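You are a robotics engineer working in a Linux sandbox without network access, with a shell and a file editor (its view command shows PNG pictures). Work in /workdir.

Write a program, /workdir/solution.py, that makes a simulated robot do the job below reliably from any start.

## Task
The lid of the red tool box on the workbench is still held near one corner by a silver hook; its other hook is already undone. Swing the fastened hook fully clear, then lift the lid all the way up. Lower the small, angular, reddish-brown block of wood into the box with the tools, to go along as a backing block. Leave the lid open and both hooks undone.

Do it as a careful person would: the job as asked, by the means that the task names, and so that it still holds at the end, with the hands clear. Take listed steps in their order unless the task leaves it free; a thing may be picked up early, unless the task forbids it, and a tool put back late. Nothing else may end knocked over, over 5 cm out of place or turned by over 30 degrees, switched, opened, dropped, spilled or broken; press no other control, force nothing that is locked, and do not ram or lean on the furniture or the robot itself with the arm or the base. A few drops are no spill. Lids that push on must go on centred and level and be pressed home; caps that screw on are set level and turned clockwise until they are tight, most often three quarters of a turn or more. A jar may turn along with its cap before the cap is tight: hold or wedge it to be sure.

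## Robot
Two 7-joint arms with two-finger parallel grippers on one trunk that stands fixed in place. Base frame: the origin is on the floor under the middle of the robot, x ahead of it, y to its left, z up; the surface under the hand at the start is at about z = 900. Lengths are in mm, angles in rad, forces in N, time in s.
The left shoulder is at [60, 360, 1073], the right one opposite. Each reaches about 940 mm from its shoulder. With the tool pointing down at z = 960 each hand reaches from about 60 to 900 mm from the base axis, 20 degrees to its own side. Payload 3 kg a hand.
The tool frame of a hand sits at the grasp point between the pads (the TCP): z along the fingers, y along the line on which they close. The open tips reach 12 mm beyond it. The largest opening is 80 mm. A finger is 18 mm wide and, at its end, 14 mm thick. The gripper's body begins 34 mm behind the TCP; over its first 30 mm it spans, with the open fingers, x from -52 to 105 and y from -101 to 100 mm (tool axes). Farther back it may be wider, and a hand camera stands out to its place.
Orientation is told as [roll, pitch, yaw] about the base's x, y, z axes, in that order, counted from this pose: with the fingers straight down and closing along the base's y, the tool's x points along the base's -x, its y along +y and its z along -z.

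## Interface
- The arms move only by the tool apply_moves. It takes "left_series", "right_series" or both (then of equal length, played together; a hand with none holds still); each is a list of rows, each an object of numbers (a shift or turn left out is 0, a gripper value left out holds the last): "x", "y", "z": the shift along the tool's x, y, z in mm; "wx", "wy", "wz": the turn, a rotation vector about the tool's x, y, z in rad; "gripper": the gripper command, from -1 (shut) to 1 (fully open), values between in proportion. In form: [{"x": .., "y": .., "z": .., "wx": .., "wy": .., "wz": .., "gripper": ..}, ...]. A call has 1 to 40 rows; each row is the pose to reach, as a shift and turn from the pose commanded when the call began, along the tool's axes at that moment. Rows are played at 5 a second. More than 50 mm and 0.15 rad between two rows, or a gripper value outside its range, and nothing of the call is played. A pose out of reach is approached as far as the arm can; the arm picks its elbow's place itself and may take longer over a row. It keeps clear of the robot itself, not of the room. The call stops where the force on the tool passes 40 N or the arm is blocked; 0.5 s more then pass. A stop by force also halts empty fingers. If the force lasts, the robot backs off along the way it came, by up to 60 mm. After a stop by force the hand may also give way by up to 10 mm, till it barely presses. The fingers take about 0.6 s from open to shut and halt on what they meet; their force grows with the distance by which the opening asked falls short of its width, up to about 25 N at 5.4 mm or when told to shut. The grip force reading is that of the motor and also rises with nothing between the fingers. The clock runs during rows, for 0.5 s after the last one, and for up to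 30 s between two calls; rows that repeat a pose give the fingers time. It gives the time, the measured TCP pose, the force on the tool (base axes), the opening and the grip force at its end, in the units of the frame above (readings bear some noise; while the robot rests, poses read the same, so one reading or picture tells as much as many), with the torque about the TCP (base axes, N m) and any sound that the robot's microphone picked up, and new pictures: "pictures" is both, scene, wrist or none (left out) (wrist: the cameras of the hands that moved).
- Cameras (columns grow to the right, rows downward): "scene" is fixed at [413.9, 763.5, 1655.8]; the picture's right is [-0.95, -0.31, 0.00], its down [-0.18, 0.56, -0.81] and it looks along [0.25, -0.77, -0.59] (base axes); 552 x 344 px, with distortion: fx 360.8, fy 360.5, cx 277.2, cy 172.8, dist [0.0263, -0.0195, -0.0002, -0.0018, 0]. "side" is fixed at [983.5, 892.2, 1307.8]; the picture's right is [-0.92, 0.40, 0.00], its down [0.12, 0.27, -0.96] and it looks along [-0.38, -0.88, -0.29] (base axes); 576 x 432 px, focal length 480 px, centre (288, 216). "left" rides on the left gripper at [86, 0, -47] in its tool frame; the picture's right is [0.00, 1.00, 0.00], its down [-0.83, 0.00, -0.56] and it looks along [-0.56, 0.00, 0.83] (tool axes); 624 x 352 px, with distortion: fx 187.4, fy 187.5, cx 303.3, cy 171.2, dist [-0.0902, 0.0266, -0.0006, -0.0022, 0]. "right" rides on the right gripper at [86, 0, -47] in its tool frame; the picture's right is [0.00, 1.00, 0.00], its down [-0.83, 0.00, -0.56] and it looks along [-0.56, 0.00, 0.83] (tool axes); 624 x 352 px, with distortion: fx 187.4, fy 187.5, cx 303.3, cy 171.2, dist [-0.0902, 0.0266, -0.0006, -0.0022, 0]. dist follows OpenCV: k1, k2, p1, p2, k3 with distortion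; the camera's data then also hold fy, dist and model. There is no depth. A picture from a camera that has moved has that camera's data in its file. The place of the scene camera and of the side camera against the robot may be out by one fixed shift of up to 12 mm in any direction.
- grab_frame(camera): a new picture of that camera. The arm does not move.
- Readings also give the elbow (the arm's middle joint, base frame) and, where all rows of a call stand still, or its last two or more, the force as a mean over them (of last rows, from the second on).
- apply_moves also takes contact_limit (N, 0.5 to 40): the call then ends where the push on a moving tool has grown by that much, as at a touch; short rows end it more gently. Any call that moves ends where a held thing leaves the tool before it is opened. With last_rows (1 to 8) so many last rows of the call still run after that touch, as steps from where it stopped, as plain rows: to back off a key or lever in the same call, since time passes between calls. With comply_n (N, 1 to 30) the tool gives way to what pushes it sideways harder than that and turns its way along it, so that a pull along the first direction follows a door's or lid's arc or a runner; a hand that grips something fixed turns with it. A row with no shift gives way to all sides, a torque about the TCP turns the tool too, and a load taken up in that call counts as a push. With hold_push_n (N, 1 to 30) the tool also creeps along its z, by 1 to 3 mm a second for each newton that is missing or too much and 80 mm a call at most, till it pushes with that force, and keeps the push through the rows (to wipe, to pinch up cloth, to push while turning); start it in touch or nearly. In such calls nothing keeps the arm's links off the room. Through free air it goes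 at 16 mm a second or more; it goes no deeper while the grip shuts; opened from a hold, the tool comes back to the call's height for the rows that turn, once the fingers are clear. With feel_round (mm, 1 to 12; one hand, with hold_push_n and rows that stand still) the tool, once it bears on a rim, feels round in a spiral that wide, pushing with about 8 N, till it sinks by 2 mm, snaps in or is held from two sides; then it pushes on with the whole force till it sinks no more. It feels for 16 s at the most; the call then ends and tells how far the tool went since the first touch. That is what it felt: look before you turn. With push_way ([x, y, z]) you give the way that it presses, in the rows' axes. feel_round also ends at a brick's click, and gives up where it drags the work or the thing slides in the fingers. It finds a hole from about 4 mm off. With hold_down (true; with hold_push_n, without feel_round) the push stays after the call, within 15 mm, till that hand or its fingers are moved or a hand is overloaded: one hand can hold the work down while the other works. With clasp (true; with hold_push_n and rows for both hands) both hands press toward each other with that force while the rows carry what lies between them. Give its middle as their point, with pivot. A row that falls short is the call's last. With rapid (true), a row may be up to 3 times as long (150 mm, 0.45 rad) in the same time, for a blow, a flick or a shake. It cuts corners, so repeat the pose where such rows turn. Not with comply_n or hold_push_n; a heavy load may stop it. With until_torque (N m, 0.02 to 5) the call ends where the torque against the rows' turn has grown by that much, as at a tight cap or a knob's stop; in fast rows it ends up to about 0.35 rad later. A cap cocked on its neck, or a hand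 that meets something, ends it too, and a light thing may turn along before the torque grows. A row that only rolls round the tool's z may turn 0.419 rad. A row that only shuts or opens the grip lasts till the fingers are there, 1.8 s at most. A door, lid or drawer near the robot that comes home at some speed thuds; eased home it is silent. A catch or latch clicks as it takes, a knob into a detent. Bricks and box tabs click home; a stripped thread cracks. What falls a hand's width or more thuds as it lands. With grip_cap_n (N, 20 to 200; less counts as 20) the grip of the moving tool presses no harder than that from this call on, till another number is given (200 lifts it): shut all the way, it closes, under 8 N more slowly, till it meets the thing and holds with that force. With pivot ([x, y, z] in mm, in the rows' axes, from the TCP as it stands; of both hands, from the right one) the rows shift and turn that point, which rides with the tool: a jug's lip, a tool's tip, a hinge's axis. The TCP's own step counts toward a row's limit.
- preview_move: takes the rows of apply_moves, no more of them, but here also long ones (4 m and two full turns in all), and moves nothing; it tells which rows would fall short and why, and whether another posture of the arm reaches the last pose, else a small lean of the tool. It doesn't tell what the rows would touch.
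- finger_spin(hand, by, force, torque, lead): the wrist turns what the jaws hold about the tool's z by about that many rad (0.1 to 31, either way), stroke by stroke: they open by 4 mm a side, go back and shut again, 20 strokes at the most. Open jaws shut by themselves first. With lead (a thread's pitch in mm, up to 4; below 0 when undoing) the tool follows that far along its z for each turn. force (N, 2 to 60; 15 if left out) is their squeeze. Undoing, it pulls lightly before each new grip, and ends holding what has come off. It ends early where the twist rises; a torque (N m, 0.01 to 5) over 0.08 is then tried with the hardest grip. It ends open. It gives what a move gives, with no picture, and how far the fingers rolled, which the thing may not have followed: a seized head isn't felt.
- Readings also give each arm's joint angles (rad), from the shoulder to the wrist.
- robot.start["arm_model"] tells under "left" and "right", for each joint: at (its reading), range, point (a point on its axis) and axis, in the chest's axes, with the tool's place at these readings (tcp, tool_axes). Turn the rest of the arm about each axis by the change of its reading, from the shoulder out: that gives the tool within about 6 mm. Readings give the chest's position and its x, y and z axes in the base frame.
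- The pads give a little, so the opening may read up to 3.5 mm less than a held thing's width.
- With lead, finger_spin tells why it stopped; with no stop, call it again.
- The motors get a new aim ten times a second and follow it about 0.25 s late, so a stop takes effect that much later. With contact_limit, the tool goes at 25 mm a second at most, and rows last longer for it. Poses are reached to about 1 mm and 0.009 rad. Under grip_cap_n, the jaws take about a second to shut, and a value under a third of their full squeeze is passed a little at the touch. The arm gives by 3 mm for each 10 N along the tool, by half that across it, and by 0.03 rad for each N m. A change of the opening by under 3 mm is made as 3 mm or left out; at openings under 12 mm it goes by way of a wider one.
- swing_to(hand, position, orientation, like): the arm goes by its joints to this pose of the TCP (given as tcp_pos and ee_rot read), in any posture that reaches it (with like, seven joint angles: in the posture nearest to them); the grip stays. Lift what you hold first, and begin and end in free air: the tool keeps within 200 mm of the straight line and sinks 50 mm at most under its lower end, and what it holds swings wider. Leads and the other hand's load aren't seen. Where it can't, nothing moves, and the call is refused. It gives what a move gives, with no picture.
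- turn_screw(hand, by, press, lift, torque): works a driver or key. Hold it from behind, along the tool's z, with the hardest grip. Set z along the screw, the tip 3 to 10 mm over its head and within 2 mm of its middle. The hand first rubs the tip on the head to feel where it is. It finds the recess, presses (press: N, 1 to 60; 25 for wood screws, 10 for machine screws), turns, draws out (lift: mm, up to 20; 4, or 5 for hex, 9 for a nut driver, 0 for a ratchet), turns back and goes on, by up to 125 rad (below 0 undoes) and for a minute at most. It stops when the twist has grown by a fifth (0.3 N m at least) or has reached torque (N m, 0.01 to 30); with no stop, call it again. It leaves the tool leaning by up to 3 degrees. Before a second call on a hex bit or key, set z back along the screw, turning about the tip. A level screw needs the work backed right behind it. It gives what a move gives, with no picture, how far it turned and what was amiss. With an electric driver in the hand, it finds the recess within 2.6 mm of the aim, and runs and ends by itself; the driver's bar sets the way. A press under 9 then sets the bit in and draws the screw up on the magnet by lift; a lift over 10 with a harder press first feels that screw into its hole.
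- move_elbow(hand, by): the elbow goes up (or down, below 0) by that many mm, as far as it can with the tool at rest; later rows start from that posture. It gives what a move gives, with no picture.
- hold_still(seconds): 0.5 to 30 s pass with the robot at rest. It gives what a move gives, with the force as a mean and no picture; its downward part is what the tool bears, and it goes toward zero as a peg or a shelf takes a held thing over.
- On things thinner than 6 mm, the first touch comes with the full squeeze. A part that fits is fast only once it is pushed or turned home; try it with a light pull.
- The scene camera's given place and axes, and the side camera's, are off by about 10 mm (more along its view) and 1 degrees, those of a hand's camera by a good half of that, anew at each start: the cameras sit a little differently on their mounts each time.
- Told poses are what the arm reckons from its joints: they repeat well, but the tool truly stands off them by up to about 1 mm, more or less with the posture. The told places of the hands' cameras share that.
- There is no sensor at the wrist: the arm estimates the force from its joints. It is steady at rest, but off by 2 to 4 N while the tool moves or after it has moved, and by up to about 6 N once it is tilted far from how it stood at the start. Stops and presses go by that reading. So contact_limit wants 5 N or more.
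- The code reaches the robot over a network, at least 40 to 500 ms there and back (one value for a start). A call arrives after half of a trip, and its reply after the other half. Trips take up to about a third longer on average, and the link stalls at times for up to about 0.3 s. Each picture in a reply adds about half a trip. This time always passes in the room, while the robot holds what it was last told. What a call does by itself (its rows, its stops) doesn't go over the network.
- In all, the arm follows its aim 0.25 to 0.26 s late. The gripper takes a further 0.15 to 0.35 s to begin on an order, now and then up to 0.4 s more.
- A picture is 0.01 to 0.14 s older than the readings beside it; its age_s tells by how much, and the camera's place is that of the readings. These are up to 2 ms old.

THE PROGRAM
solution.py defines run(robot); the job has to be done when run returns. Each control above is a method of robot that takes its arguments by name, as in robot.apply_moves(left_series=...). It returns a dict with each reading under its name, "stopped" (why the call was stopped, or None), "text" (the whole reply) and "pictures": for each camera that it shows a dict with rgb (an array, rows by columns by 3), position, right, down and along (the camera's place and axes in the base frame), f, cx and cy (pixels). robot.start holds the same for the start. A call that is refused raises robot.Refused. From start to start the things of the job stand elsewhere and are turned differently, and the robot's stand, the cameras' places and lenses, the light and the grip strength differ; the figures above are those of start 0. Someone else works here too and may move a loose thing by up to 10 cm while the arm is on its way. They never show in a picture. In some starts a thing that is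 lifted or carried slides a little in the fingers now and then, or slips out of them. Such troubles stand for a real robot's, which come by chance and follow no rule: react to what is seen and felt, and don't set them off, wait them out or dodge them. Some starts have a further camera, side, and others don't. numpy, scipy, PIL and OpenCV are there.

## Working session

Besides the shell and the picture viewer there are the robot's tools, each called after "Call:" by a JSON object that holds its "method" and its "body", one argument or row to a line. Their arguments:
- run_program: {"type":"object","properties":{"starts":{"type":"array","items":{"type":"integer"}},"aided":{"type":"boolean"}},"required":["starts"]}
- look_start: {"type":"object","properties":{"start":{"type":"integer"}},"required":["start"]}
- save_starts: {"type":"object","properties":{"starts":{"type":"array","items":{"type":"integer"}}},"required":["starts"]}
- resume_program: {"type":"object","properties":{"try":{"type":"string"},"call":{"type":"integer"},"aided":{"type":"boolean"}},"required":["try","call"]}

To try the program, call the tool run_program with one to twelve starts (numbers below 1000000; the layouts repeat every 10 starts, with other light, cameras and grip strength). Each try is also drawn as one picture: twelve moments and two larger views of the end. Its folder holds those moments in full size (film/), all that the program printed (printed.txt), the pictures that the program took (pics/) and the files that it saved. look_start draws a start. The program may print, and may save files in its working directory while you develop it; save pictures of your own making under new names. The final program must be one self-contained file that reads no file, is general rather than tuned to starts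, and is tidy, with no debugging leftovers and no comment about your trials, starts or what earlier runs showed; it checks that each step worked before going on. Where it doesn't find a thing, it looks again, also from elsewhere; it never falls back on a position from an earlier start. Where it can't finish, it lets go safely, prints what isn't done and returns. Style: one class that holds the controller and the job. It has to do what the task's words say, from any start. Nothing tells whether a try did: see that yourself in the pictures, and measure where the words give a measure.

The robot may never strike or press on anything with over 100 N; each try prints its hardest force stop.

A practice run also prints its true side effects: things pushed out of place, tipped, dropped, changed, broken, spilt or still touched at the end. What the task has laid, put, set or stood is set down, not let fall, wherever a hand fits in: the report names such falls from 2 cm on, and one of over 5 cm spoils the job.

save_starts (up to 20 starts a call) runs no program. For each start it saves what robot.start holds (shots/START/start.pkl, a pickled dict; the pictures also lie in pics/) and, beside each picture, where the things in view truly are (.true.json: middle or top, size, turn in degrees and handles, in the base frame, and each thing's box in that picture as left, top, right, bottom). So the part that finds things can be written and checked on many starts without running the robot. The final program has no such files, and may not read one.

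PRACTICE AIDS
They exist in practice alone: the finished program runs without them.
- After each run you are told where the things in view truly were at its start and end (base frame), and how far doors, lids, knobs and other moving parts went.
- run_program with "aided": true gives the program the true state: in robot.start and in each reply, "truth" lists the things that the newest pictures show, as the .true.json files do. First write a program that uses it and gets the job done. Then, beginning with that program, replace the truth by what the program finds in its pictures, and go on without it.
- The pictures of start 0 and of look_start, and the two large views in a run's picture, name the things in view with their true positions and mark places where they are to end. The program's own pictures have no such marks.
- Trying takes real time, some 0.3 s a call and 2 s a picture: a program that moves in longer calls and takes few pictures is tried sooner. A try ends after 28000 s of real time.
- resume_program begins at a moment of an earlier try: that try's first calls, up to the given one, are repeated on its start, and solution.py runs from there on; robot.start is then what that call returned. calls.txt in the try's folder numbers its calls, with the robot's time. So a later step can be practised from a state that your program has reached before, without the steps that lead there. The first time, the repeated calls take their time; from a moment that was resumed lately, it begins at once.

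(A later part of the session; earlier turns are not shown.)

Call:
{"method": "run_program", "body": {
  "starts": [90,91,92,93,94,95,96,97,98,99],
  "aided": false
}}

```text
start 90: the program ran to its end; ended at 289 s after 147 calls; force stops 0; side effects: none; picture: runs/023_start90/film.png
truly, at the start (base frame, mm): right tool box hook middle [501.0, -145.0, 1007.0], turned to 0.0 degrees (shut 0.0, open 80.0); red tool box lid middle [659.0, -159.0, 1049.0], turned to -0.0 degrees (shut 0.0, open 105.0); mahogany offcut middle [882.0, 373.0, 933.0], turned -180.0 degrees; red tool box middle [659.0, -160.0, 957.0], turned -47.0 degrees; left tool box hook middle [637.0, -17.0, 988.0], turned to 80.0 degrees (shut 0.0, open 80.0)
truly, at the end (base frame, mm): right tool box hook middle [492.0, -154.0, 988.0], turned to 80.0 degrees (shut 0.0, open 80.0); red tool box lid middle [781.0, -288.0, 1118.0], turned to 105.0 degrees (shut 0.0, open 105.0); mahogany offcut middle [750.0, -75.0, 934.0], turned -141.0 degrees; red tool box middle [659.0, -160.0, 957.0], turned -47.0 degrees
truly, parts that move: right tool box hook turns from 0 (shut) to 80 (open) degrees: 0 at the start, 0 to 80 on the way, 80 at the end; red tool box lid turns from 0 (shut) to 105 (open) degrees: -0 at the start, -0 to 105 on the way, 105 at the end; left tool box hook turns from 0 (shut) to 80 (open) degrees: 80 at the start, 80 to 80 on the way, 80 at the end; outer handscrew handle turns from 0 (shut) to 360 (open) degrees: -0 at the start, -0 to -0 on the way, -0 at the end; blue bar clamp pad slides from 0 (shut) to 25 (open) mm: -0 at the start, -0 to -0 on the way, -0 at the end; handscrew jaw turns from -12 (shut) to 38 (open) degrees: -0 at the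 start, -0 to -0 on the way, -0 at the end; inner handscrew handle turns from 0 (shut) to 360 (open) degrees: -0 at the start, -0 to -0 on the way, 0 at the end; blue bar clamp jaw slides from 0 (shut) to 420 (open) mm: 0 at the start, 0 to 0 on the way, 0 at the end
Done: both hooks are undone, the lid is open and the block is in the box.

start 91: the program ran to its end; ended at 220 s after 97 calls; force stops 0; side effects: none; picture: runs/023_start91/film.png
truly, at the start (base frame, mm): right tool box hook middle [455.0, -81.0, 1007.0], turned to 0.0 degrees (shut 0.0, open 80.0); red tool box lid middle [612.0, -65.0, 1049.0], turned to -0.0 degrees (shut 0.0, open 105.0); mahogany offcut middle [834.0, 302.0, 933.0], turned -115.0 degrees; red tool box middle [612.0, -65.0, 957.0], turned -36.0 degrees; left tool box hook middle [564.0, 71.0, 988.0], turned to 80.0 degrees (shut 0.0, open 80.0)
truly, at the end (base frame, mm): right tool box hook middle [448.0, -91.0, 988.0], turned to 80.0 degrees (shut 0.0, open 80.0); red tool box lid middle [757.0, -168.0, 1118.0], turned to 105.0 degrees (shut 0.0, open 105.0); mahogany offcut middle [682.0, 38.0, 934.0], turned -100.0 degrees; red tool box middle [613.0, -65.0, 957.0], turned -36.0 degrees
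truly, parts that move: right tool box hook turns from 0 (shut) to 80 (open) degrees: 0 at the start, 0 to 80 on the way, 80 at the end; red tool box lid turns from 0 (shut) to 105 (open) degrees: -0 at the start, -0 to 105 on the way, 105 at the end; left tool box hook turns from 0 (shut) to 80 (open) degrees: 80 at the start, 80 to 80 on the way, 80 at the end; blue bar clamp pad slides from 0 (shut) to 25 (open) mm: -0 at the start, -0 to -0 on the way, -0 at the end; outer handscrew handle turns from 0 (shut) to 360 (open) degrees: -0 at the start, -0 to -0 on the way, -0 at the end; inner handscrew handle turns from 0 (shut) to 360 (open) degrees: -0 at the start, -0 to -0 on the way, 0 at the end; handscrew jaw turns from -12 (shut) to 38 (open) degrees: -0 at the start, -0 to -0 on the way, -0 at the end; blue bar clamp jaw slides from 0 (shut) to 420 (open) mm: 0 at the start, 0 to 0 on the way, 0 at the end
Done: both hooks are undone, the lid is open and the block is in the box.

start 92: the program ran to its end; ended at 204 s after 96 calls; force stops 0; side effects: none; picture: runs/023_start92/film.png
truly, at the start (base frame, mm): right tool box hook middle [351.0, 22.0, 1007.0], turned to 0.0 degrees (shut 0.0, open 80.0); red tool box lid middle [501.0, -26.0, 1049.0], turned to -0.0 degrees (shut 0.0, open 105.0); mahogany offcut middle [834.0, 386.0, 933.0], turned -114.0 degrees; red tool box middle [501.0, -26.0, 957.0], turned -59.0 degrees; left tool box hook middle [511.0, 118.0, 988.0], turned to 80.0 degrees (shut 0.0, open 80.0); fret spacing card middle [776.0, 212.0, 902.0], turned 163.0 degrees
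truly, at the end (base frame, mm): right tool box hook middle [340.0, 16.0, 988.0], turned to 80.0 degrees (shut 0.0, open 80.0); red tool box lid middle [592.0, -178.0, 1118.0], turned to 105.0 degrees (shut 0.0, open 105.0); mahogany offcut middle [604.0, 40.0, 934.0], turned -123.0 degrees; red tool box middle [502.0, -26.0, 957.0], turned -59.0 degrees
truly, parts that move: right tool box hook turns from 0 (shut) to 80 (open) degrees: 0 at the start, 0 to 80 on the way, 80 at the end; red tool box lid turns from 0 (shut) to 105 (open) degrees: -0 at the start, -0 to 105 on the way, 105 at the end; left tool box hook turns from 0 (shut) to 80 (open) degrees: 80 at the start, 80 to 80 on the way, 80 at the end; blue bar clamp pad slides from 0 (shut) to 25 (open) mm: -0 at the start, -0 to -0 on the way, -0 at the end; outer handscrew handle turns from 0 (shut) to 360 (open) degrees: -0 at the start, -0 to -0 on the way, -0 at the end; blue bar clamp jaw slides from 0 (shut) to 420 (open) mm: 0 at the start, 0 to 0 on the way, 0 at the end; blue bar clamp handle turns from 0 (shut) to 360 (open) degrees: -0 at the start, -0 to -0 on the way, -0 at the end; handscrew jaw turns from -12 (shut) to 38 (open) degrees: -0 at the start, -0 to -0 on the way, -0 at the end
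Done: both hooks are undone, the lid is open and the block is in the box.

start 93: the program ran to its end; ended at 356 s after 173 calls; force stops 0; side effects: none; picture: runs/023_start93/film.png
truly, at the start (base frame, mm): right tool box hook middle [554.0, -73.0, 1007.0], turned to 0.0 degrees (shut 0.0, open 80.0); red tool box lid middle [682.0, -166.0, 1049.0], turned to -0.0 degrees (shut 0.0, open 105.0); mahogany offcut middle [850.0, 255.0, 933.0], turned -149.0 degrees; red tool box middle [682.0, -166.0, 957.0], turned -77.0 degrees; left tool box hook middle [737.0, -32.0, 988.0], turned to 80.0 degrees (shut 0.0, open 80.0)
truly, at the end (base frame, mm): right tool box hook middle [540.0, -77.0, 988.0], turned to 80.0 degrees (shut 0.0, open 80.0); red tool box lid middle [720.0, -340.0, 1118.0], turned to 105.0 degrees (shut 0.0, open 105.0); mahogany offcut middle [798.0, -138.0, 932.0], turned -168.0 degrees; red tool box middle [681.0, -167.0, 957.0], turned -77.0 degrees
truly, parts that move: right tool box hook turns from 0 (shut) to 80 (open) degrees: 0 at the start, 0 to 80 on the way, 80 at the end; red tool box lid turns from 0 (shut) to 105 (open) degrees: -0 at the start, -0 to 105 on the way, 105 at the end; left tool box hook turns from 0 (shut) to 80 (open) degrees: 80 at the start, 80 to 80 on the way, 80 at the end; outer handscrew handle turns from 0 (shut) to 360 (open) degrees: -0 at the start, -0 to -0 on the way, -0 at the end; handscrew jaw turns from -12 (shut) to 38 (open) degrees: -0 at the start, -0 to -0 on the way, -0 at the end; inner handscrew handle turns from 0 (shut) to 360 (open) degrees: -0 at the start, -0 to -0 on the way, 0 at the end; blue bar clamp pad slides from 0 (shut) to 25 (open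) mm: -0 at the start, -0 to -0 on the way, -0 at the end; blue bar clamp jaw slides from 0 (shut) to 420 (open) mm: 0 at the start, 0 to 0 on the way, 0 at the end
The block has slipped out of the fingers.
The block has slipped out of the fingers.
Done: both hooks are undone, the lid is open and the block is in the box.

start 94: the program ran to its end; ended at 252 s after 128 calls; force stops 0; side effects: none; picture: runs/023_start94/film.png
truly, at the start (base frame, mm): right tool box hook middle [544.0, -219.0, 1007.0], turned to 0.0 degrees (shut 0.0, open 80.0); red tool box lid middle [699.0, -251.0, 1049.0], turned to -0.0 degrees (shut 0.0, open 105.0); mahogany offcut middle [835.0, 295.0, 933.0], turned -43.0 degrees; red tool box middle [699.0, -251.0, 957.0], turned -53.0 degrees; left tool box hook middle [693.0, -106.0, 988.0], turned to 80.0 degrees (shut 0.0, open 80.0)
truly, at the end (base frame, mm): right tool box hook middle [535.0, -229.0, 988.0], turned to 80.0 degrees (shut 0.0, open 80.0); red tool box lid middle [808.0, -392.0, 1118.0], turned to 105.0 degrees (shut 0.0, open 105.0); mahogany offcut middle [797.0, -178.0, 934.0], turned -142.0 degrees; red tool box middle [700.0, -252.0, 957.0], turned -53.0 degrees
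truly, parts that move: right tool box hook turns from 0 (shut) to 80 (open) degrees: 0 at the start, 0 to 80 on the way, 80 at the end; red tool box lid turns from 0 (shut) to 105 (open) degrees: -0 at the start, -0 to 105 on the way, 105 at the end; left tool box hook turns from 0 (shut) to 80 (open) degrees: 80 at the start, 80 to 80 on the way, 80 at the end; outer handscrew handle turns from 0 (shut) to 360 (open) degrees: -0 at the start, -0 to -0 on the way, -0 at the end; handscrew jaw turns from -12 (shut) to 38 (open) degrees: -0 at the start, -0 to -0 on the way, -0 at the end; inner handscrew handle turns from 0 (shut) to 360 (open) degrees: -0 at the start, -0 to -0 on the way, 0 at the end; blue bar clamp pad slides from 0 (shut) to 25 (open) mm: -0 at the start, -0 to -0 on the way, -0 at the end; blue bar clamp handle turns from 0 (shut) to 360 (open) degrees: -0 at the start, -0 to -0 on the way, -0 at the end
Done: both hooks are undone, the lid is open and the block is in the box.

start 95: the program ran to its end; ended at 246 s after 126 calls; force stops 0; side effects: none; picture: runs/023_start95/film.png
truly, at the start (base frame, mm): right tool box hook middle [568.0, -108.0, 1007.0], turned to 0.0 degrees (shut 0.0, open 80.0); red tool box lid middle [715.0, -166.0, 1049.0], turned to -0.0 degrees (shut 0.0, open 105.0); mahogany offcut middle [917.0, 320.0, 933.0], turned -150.0 degrees; red tool box middle [715.0, -166.0, 957.0], turned -63.0 degrees
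truly, at the end (base frame, mm): right tool box hook middle [555.0, -115.0, 988.0], turned to 80.0 degrees (shut 0.0, open 80.0); red tool box lid middle [795.0, -324.0, 1118.0], turned to 105.0 degrees (shut 0.0, open 105.0); mahogany offcut middle [819.0, -113.0, 934.0], turned -152.0 degrees; red tool box middle [714.0, -167.0, 957.0], turned -63.0 degrees
truly, parts that move: right tool box hook turns from 0 (shut) to 80 (open) degrees: 0 at the start, 0 to 80 on the way, 80 at the end; red tool box lid turns from 0 (shut) to 105 (open) degrees: -0 at the start, -0 to 105 on the way, 105 at the end; left tool box hook turns from 0 (shut) to 80 (open) degrees: 80 at the start, 80 to 80 on the way, 80 at the end; outer handscrew handle turns from 0 (shut) to 360 (open) degrees: -0 at the start, -0 to -0 on the way, -0 at the end; handscrew jaw turns from -12 (shut) to 38 (open) degrees: -0 at the start, -0 to -0 on the way, -0 at the end; inner handscrew handle turns from 0 (shut) to 360 (open) degrees: -0 at the start, -0 to -0 on the way, 0 at the end; blue bar clamp pad slides from 0 (shut) to 25 (open) mm: -0 at the start, -0 to -0 on the way, -0 at the end; blue bar clamp handle turns from 0 (shut) to 360 (open) degrees: -0 at the start, -0 to -0 on the way, -0 at the end
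Done: both hooks are undone, the lid is open and the block is in the box.

start 96: the program ran to its end; ended at 347 s after 169 calls; force stops 0; side effects: none; picture: runs/023_start96/film.png
truly, at the start (base frame, mm): right tool box hook middle [556.0, -137.0, 1007.0], turned to 0.0 degrees (shut 0.0, open 80.0); red tool box lid middle [713.0, -125.0, 1049.0], turned to -0.0 degrees (shut 0.0, open 105.0); mahogany offcut middle [857.0, 372.0, 933.0], turned -137.0 degrees; red tool box middle [713.0, -125.0, 957.0], turned -37.0 degrees; left tool box hook middle [668.0, 12.0, 988.0], turned to 80.0 degrees (shut 0.0, open 80.0)
truly, at the end (base frame, mm): right tool box hook middle [548.0, -147.0, 988.0], turned to 80.0 degrees (shut 0.0, open 80.0); red tool box lid middle [855.0, -232.0, 1118.0], turned to 105.0 degrees (shut 0.0, open 105.0); mahogany offcut middle [789.0, -24.0, 932.0], turned -135.0 degrees; red tool box middle [714.0, -125.0, 957.0], turned -37.0 degrees
truly, parts that move: right tool box hook turns from 0 (shut) to 80 (open) degrees: 0 at the start, 0 to 80 on the way, 80 at the end; red tool box lid turns from 0 (shut) to 105 (open) degrees: -0 at the start, -0 to 105 on the way, 105 at the end; left tool box hook turns from 0 (shut) to 80 (open) degrees: 80 at the start, 80 to 80 on the way, 80 at the end; outer handscrew handle turns from 0 (shut) to 360 (open) degrees: -0 at the start, -0 to -0 on the way, -0 at the end; blue bar clamp pad slides from 0 (shut) to 25 (open) mm: -0 at the start, -0 to -0 on the way, -0 at the end; handscrew jaw turns from -12 (shut) to 38 (open) degrees: -0 at the start, -0 to -0 on the way, -0 at the end; inner handscrew handle turns from 0 (shut) to 360 (open)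 degrees: -0 at the start, -0 to -0 on the way, 0 at the end; blue bar clamp jaw slides from 0 (shut) to 420 (open) mm: 0 at the start, 0 to 0 on the way, 0 at the end
The block has slipped out of the fingers.
Done: both hooks are undone, the lid is open and the block is in the box.

start 97: the program ran to its end; ended at 289 s after 126 calls; force stops 0; side effects: none; picture: runs/023_start97/film.png
truly, at the start (base frame, mm): right tool box hook middle [451.0, -213.0, 1007.0], turned to 0.0 degrees (shut 0.0, open 80.0); red tool box lid middle [606.0, -241.0, 1049.0], turned to -0.0 degrees (shut 0.0, open 105.0); mahogany offcut middle [847.0, 267.0, 933.0], turned -180.0 degrees; red tool box middle [607.0, -242.0, 957.0], turned -52.0 degrees; left tool box hook middle [598.0, -97.0, 988.0], turned to 80.0 degrees (shut 0.0, open 80.0)
truly, at the end (base frame, mm): right tool box hook middle [441.0, -221.0, 988.0], turned to 80.0 degrees (shut 0.0, open 80.0); red tool box lid middle [717.0, -381.0, 1118.0], turned to 105.0 degrees (shut 0.0, open 105.0); mahogany offcut middle [706.0, -164.0, 934.0], turned -148.0 degrees; red tool box middle [607.0, -242.0, 957.0], turned -52.0 degrees
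truly, parts that move: right tool box hook turns from 0 (shut) to 80 (open) degrees: 0 at the start, 0 to 80 on the way, 80 at the end; red tool box lid turns from 0 (shut) to 105 (open) degrees: -0 at the start, -0 to 105 on the way, 105 at the end; left tool box hook turns from 0 (shut) to 80 (open) degrees: 80 at the start, 80 to 80 on the way, 80 at the end; outer handscrew handle turns from 0 (shut) to 360 (open) degrees: -0 at the start, -0 to -0 on the way, -0 at the end; blue bar clamp pad slides from 0 (shut) to 25 (open) mm: -0 at the start, -0 to -0 on the way, -0 at the end; handscrew jaw turns from -12 (shut) to 38 (open) degrees: -0 at the start, -0 to -0 on the way, -0 at the end; inner handscrew handle turns from 0 (shut) to 360 (open) degrees: -0 at the start, -0 to -0 on the way, 0 at the end; blue bar clamp jaw slides from 0 (shut) to 420 (open) mm: 0 at the start, 0 to 0 on the way, 0 at the end
Done: both hooks are undone, the lid is open and the block is in the box.

start 98: the program ran to its end; ended at 234 s after 96 calls; force stops 0; side effects: none; picture: runs/023_start98/film.png
truly, at the start (base frame, mm): right tool box hook middle [537.0, -20.0, 1007.0], turned to 0.0 degrees (shut 0.0, open 80.0); red tool box lid middle [681.0, -86.0, 1049.0], turned to -0.0 degrees (shut 0.0, open 105.0); mahogany offcut middle [918.0, 338.0, 933.0], turned -180.0 degrees; red tool box middle [681.0, -87.0, 957.0], turned -66.0 degrees; left tool box hook middle [709.0, 55.0, 988.0], turned to 80.0 degrees (shut 0.0, open 80.0)
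truly, at the end (base frame, mm): right tool box hook middle [526.0, -25.0, 988.0], turned to 80.0 degrees (shut 0.0, open 80.0); red tool box lid middle [752.0, -249.0, 1118.0], turned to 105.0 degrees (shut 0.0, open 105.0); mahogany offcut middle [794.0, -36.0, 934.0], turned -156.0 degrees; red tool box middle [681.0, -87.0, 957.0], turned -66.0 degrees
truly, parts that move: right tool box hook turns from 0 (shut) to 80 (open) degrees: 0 at the start, 0 to 80 on the way, 80 at the end; red tool box lid turns from 0 (shut) to 105 (open) degrees: -0 at the start, -0 to 105 on the way, 105 at the end; left tool box hook turns from 0 (shut) to 80 (open) degrees: 80 at the start, 80 to 80 on the way, 80 at the end; outer handscrew handle turns from 0 (shut) to 360 (open) degrees: -0 at the start, -0 to -0 on the way, -0 at the end; inner handscrew handle turns from 0 (shut) to 360 (open) degrees: -0 at the start, -0 to -0 on the way, 0 at the end; handscrew jaw turns from -12 (shut) to 38 (open) degrees: -0 at the start, -0 to -0 on the way, -0 at the end; blue bar clamp pad slides from 0 (shut) to 25 (open) mm: -0 at the start, -0 to -0 on the way, -0 at the end; blue bar clamp jaw slides from 0 (shut) to 420 (open) mm: 0 at the start, 0 to 0 on the way, 0 at the end
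Done: both hooks are undone, the lid is open and the block is in the box.

start 99: the program ran to its end; ended at 258 s after 114 calls; force stops 0; side effects: none; picture: runs/023_start99/film.png
truly, at the start (base frame, mm): right tool box hook middle [322.0, -108.0, 1007.0], turned to 0.0 degrees (shut 0.0, open 80.0); red tool box lid middle [480.0, -114.0, 1049.0], turned to -0.0 degrees (shut 0.0, open 105.0); mahogany offcut middle [811.0, 309.0, 933.0], turned 62.0 degrees; red tool box middle [480.0, -114.0, 957.0], turned -43.0 degrees; left tool box hook middle [450.0, 28.0, 988.0], turned to 80.0 degrees (shut 0.0, open 80.0); fret spacing card middle [741.0, 106.0, 902.0], turned 163.0 degrees
truly, at the end (base frame, mm): right tool box hook middle [314.0, -117.0, 988.0], turned to 80.0 degrees (shut 0.0, open 80.0); red tool box lid middle [609.0, -236.0, 1118.0], turned to 105.0 degrees (shut 0.0, open 105.0); mahogany offcut middle [565.0, -23.0, 934.0], turned -138.0 degrees; red tool box middle [481.0, -114.0, 957.0], turned -43.0 degrees
truly, parts that move: right tool box hook turns from 0 (shut) to 80 (open) degrees: 0 at the start, 0 to 80 on the way, 80 at the end; red tool box lid turns from 0 (shut) to 105 (open) degrees: -0 at the start, -0 to 105 on the way, 105 at the end; left tool box hook turns from 0 (shut) to 80 (open) degrees: 80 at the start, 80 to 80 on the way, 80 at the end; blue bar clamp pad slides from 0 (shut) to 25 (open) mm: -0 at the start, -0 to -0 on the way, -0 at the end; blue bar clamp jaw slides from 0 (shut) to 420 (open) mm: 0 at the start, 0 to 0 on the way, 0 at the end; blue bar clamp handle turns from 0 (shut) to 360 (open) degrees: -0 at the start, -0 to -0 on the way, -0 at the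 end; grey bar clamp handle turns from 0 (shut) to 360 (open) degrees: 0 at the start, 0 to 0 on the way, 0 at the end; grey bar clamp pad slides from 0 (shut) to 25 (open) mm: 0 at the start, 0 to 0 on the way, 0 at the end
Done: both hooks are undone, the lid is open and the block is in the box.
```

```bash
cd /workdir && ls -la solution.py && wc -l solution.py && python3 -m py_compile solution.py && grep -n -i -E "truth|open\(|pickle|savez|imwrite" solution.py | head; ls runs | tail -15; cat runs/023_start93/printed.txt; echo ----; cat runs/023_start96/printed.txt
```

```text
-rw-r--r-- 1 agent agent 64656 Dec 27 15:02 solution.py
1340 solution.py
022_start70
022_start73
022_start82
022_start85
022_start88
023_start90
023_start91
023_start92
023_start93
023_start94
023_start95
023_start96
023_start97
023_start98
023_start99
The block has slipped out of the fingers.
The block has slipped out of the fingers.
Done: both hooks are undone, the lid is open and the block is in the box.
----
The block has slipped out of the fingers.
Done: both hooks are undone, the lid is open and the block is in the box.
```

View /workdir/runs/023_start93/film.png

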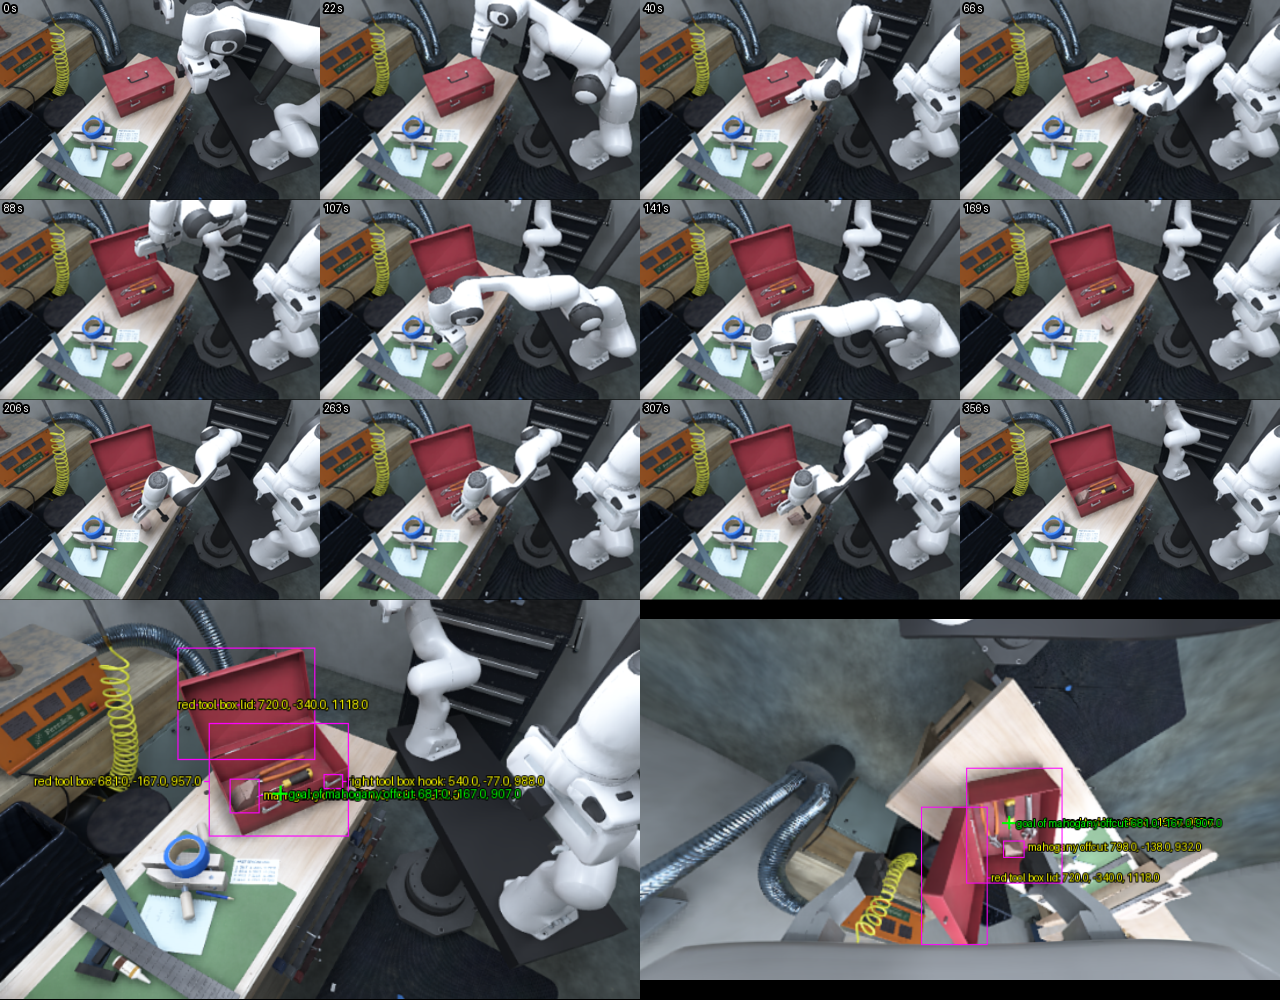

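View /workdir/runs/023_start96/film.png

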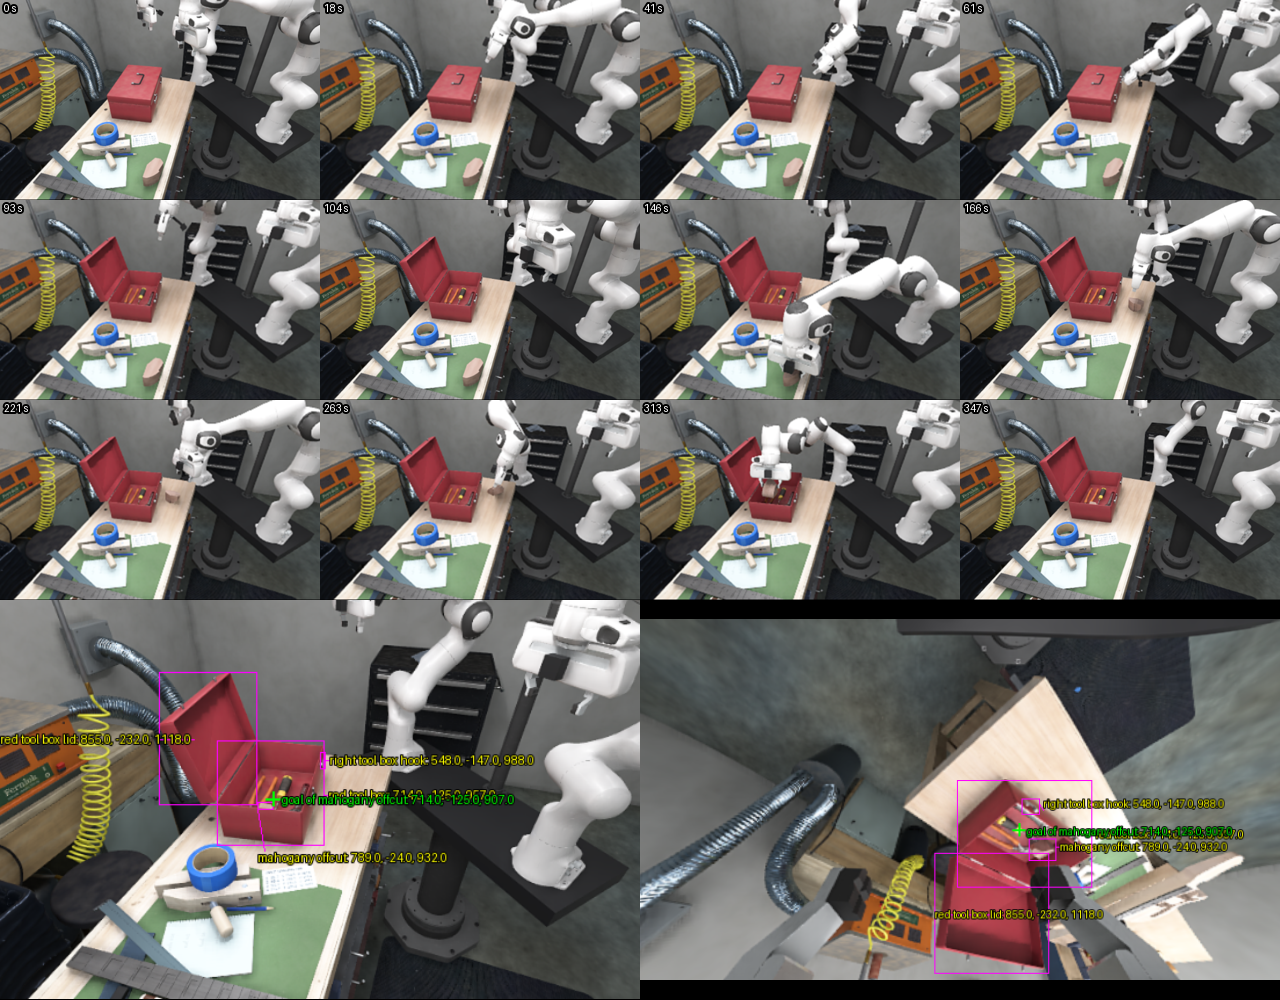

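```bash
cd /workdir && ls runs/023_start93; for s in 93 96; do echo == $s; grep -n -i -E "left the|slip|thud|held thing|fell|drop" runs/023_start$s/calls.txt | cut -c1-330 | head -12; done; echo; sed -n 1,4p runs/023_start93/calls.txt | cut -c1-250; echo; cat runs/023_start9?/printed.txt | sort | uniq -c
```

```text
calls.txt
film
film.png
pics
printed.txt
solution.py
== 93
== 96

1 5.6 s apply_moves
2 10.8 s apply_moves
3 10.9 s grab_frame
4 14.4 s apply_moves

     10 Done: both hooks are undone, the lid is open and the block is in the box.
      3 The block has slipped out of the fingers.
```

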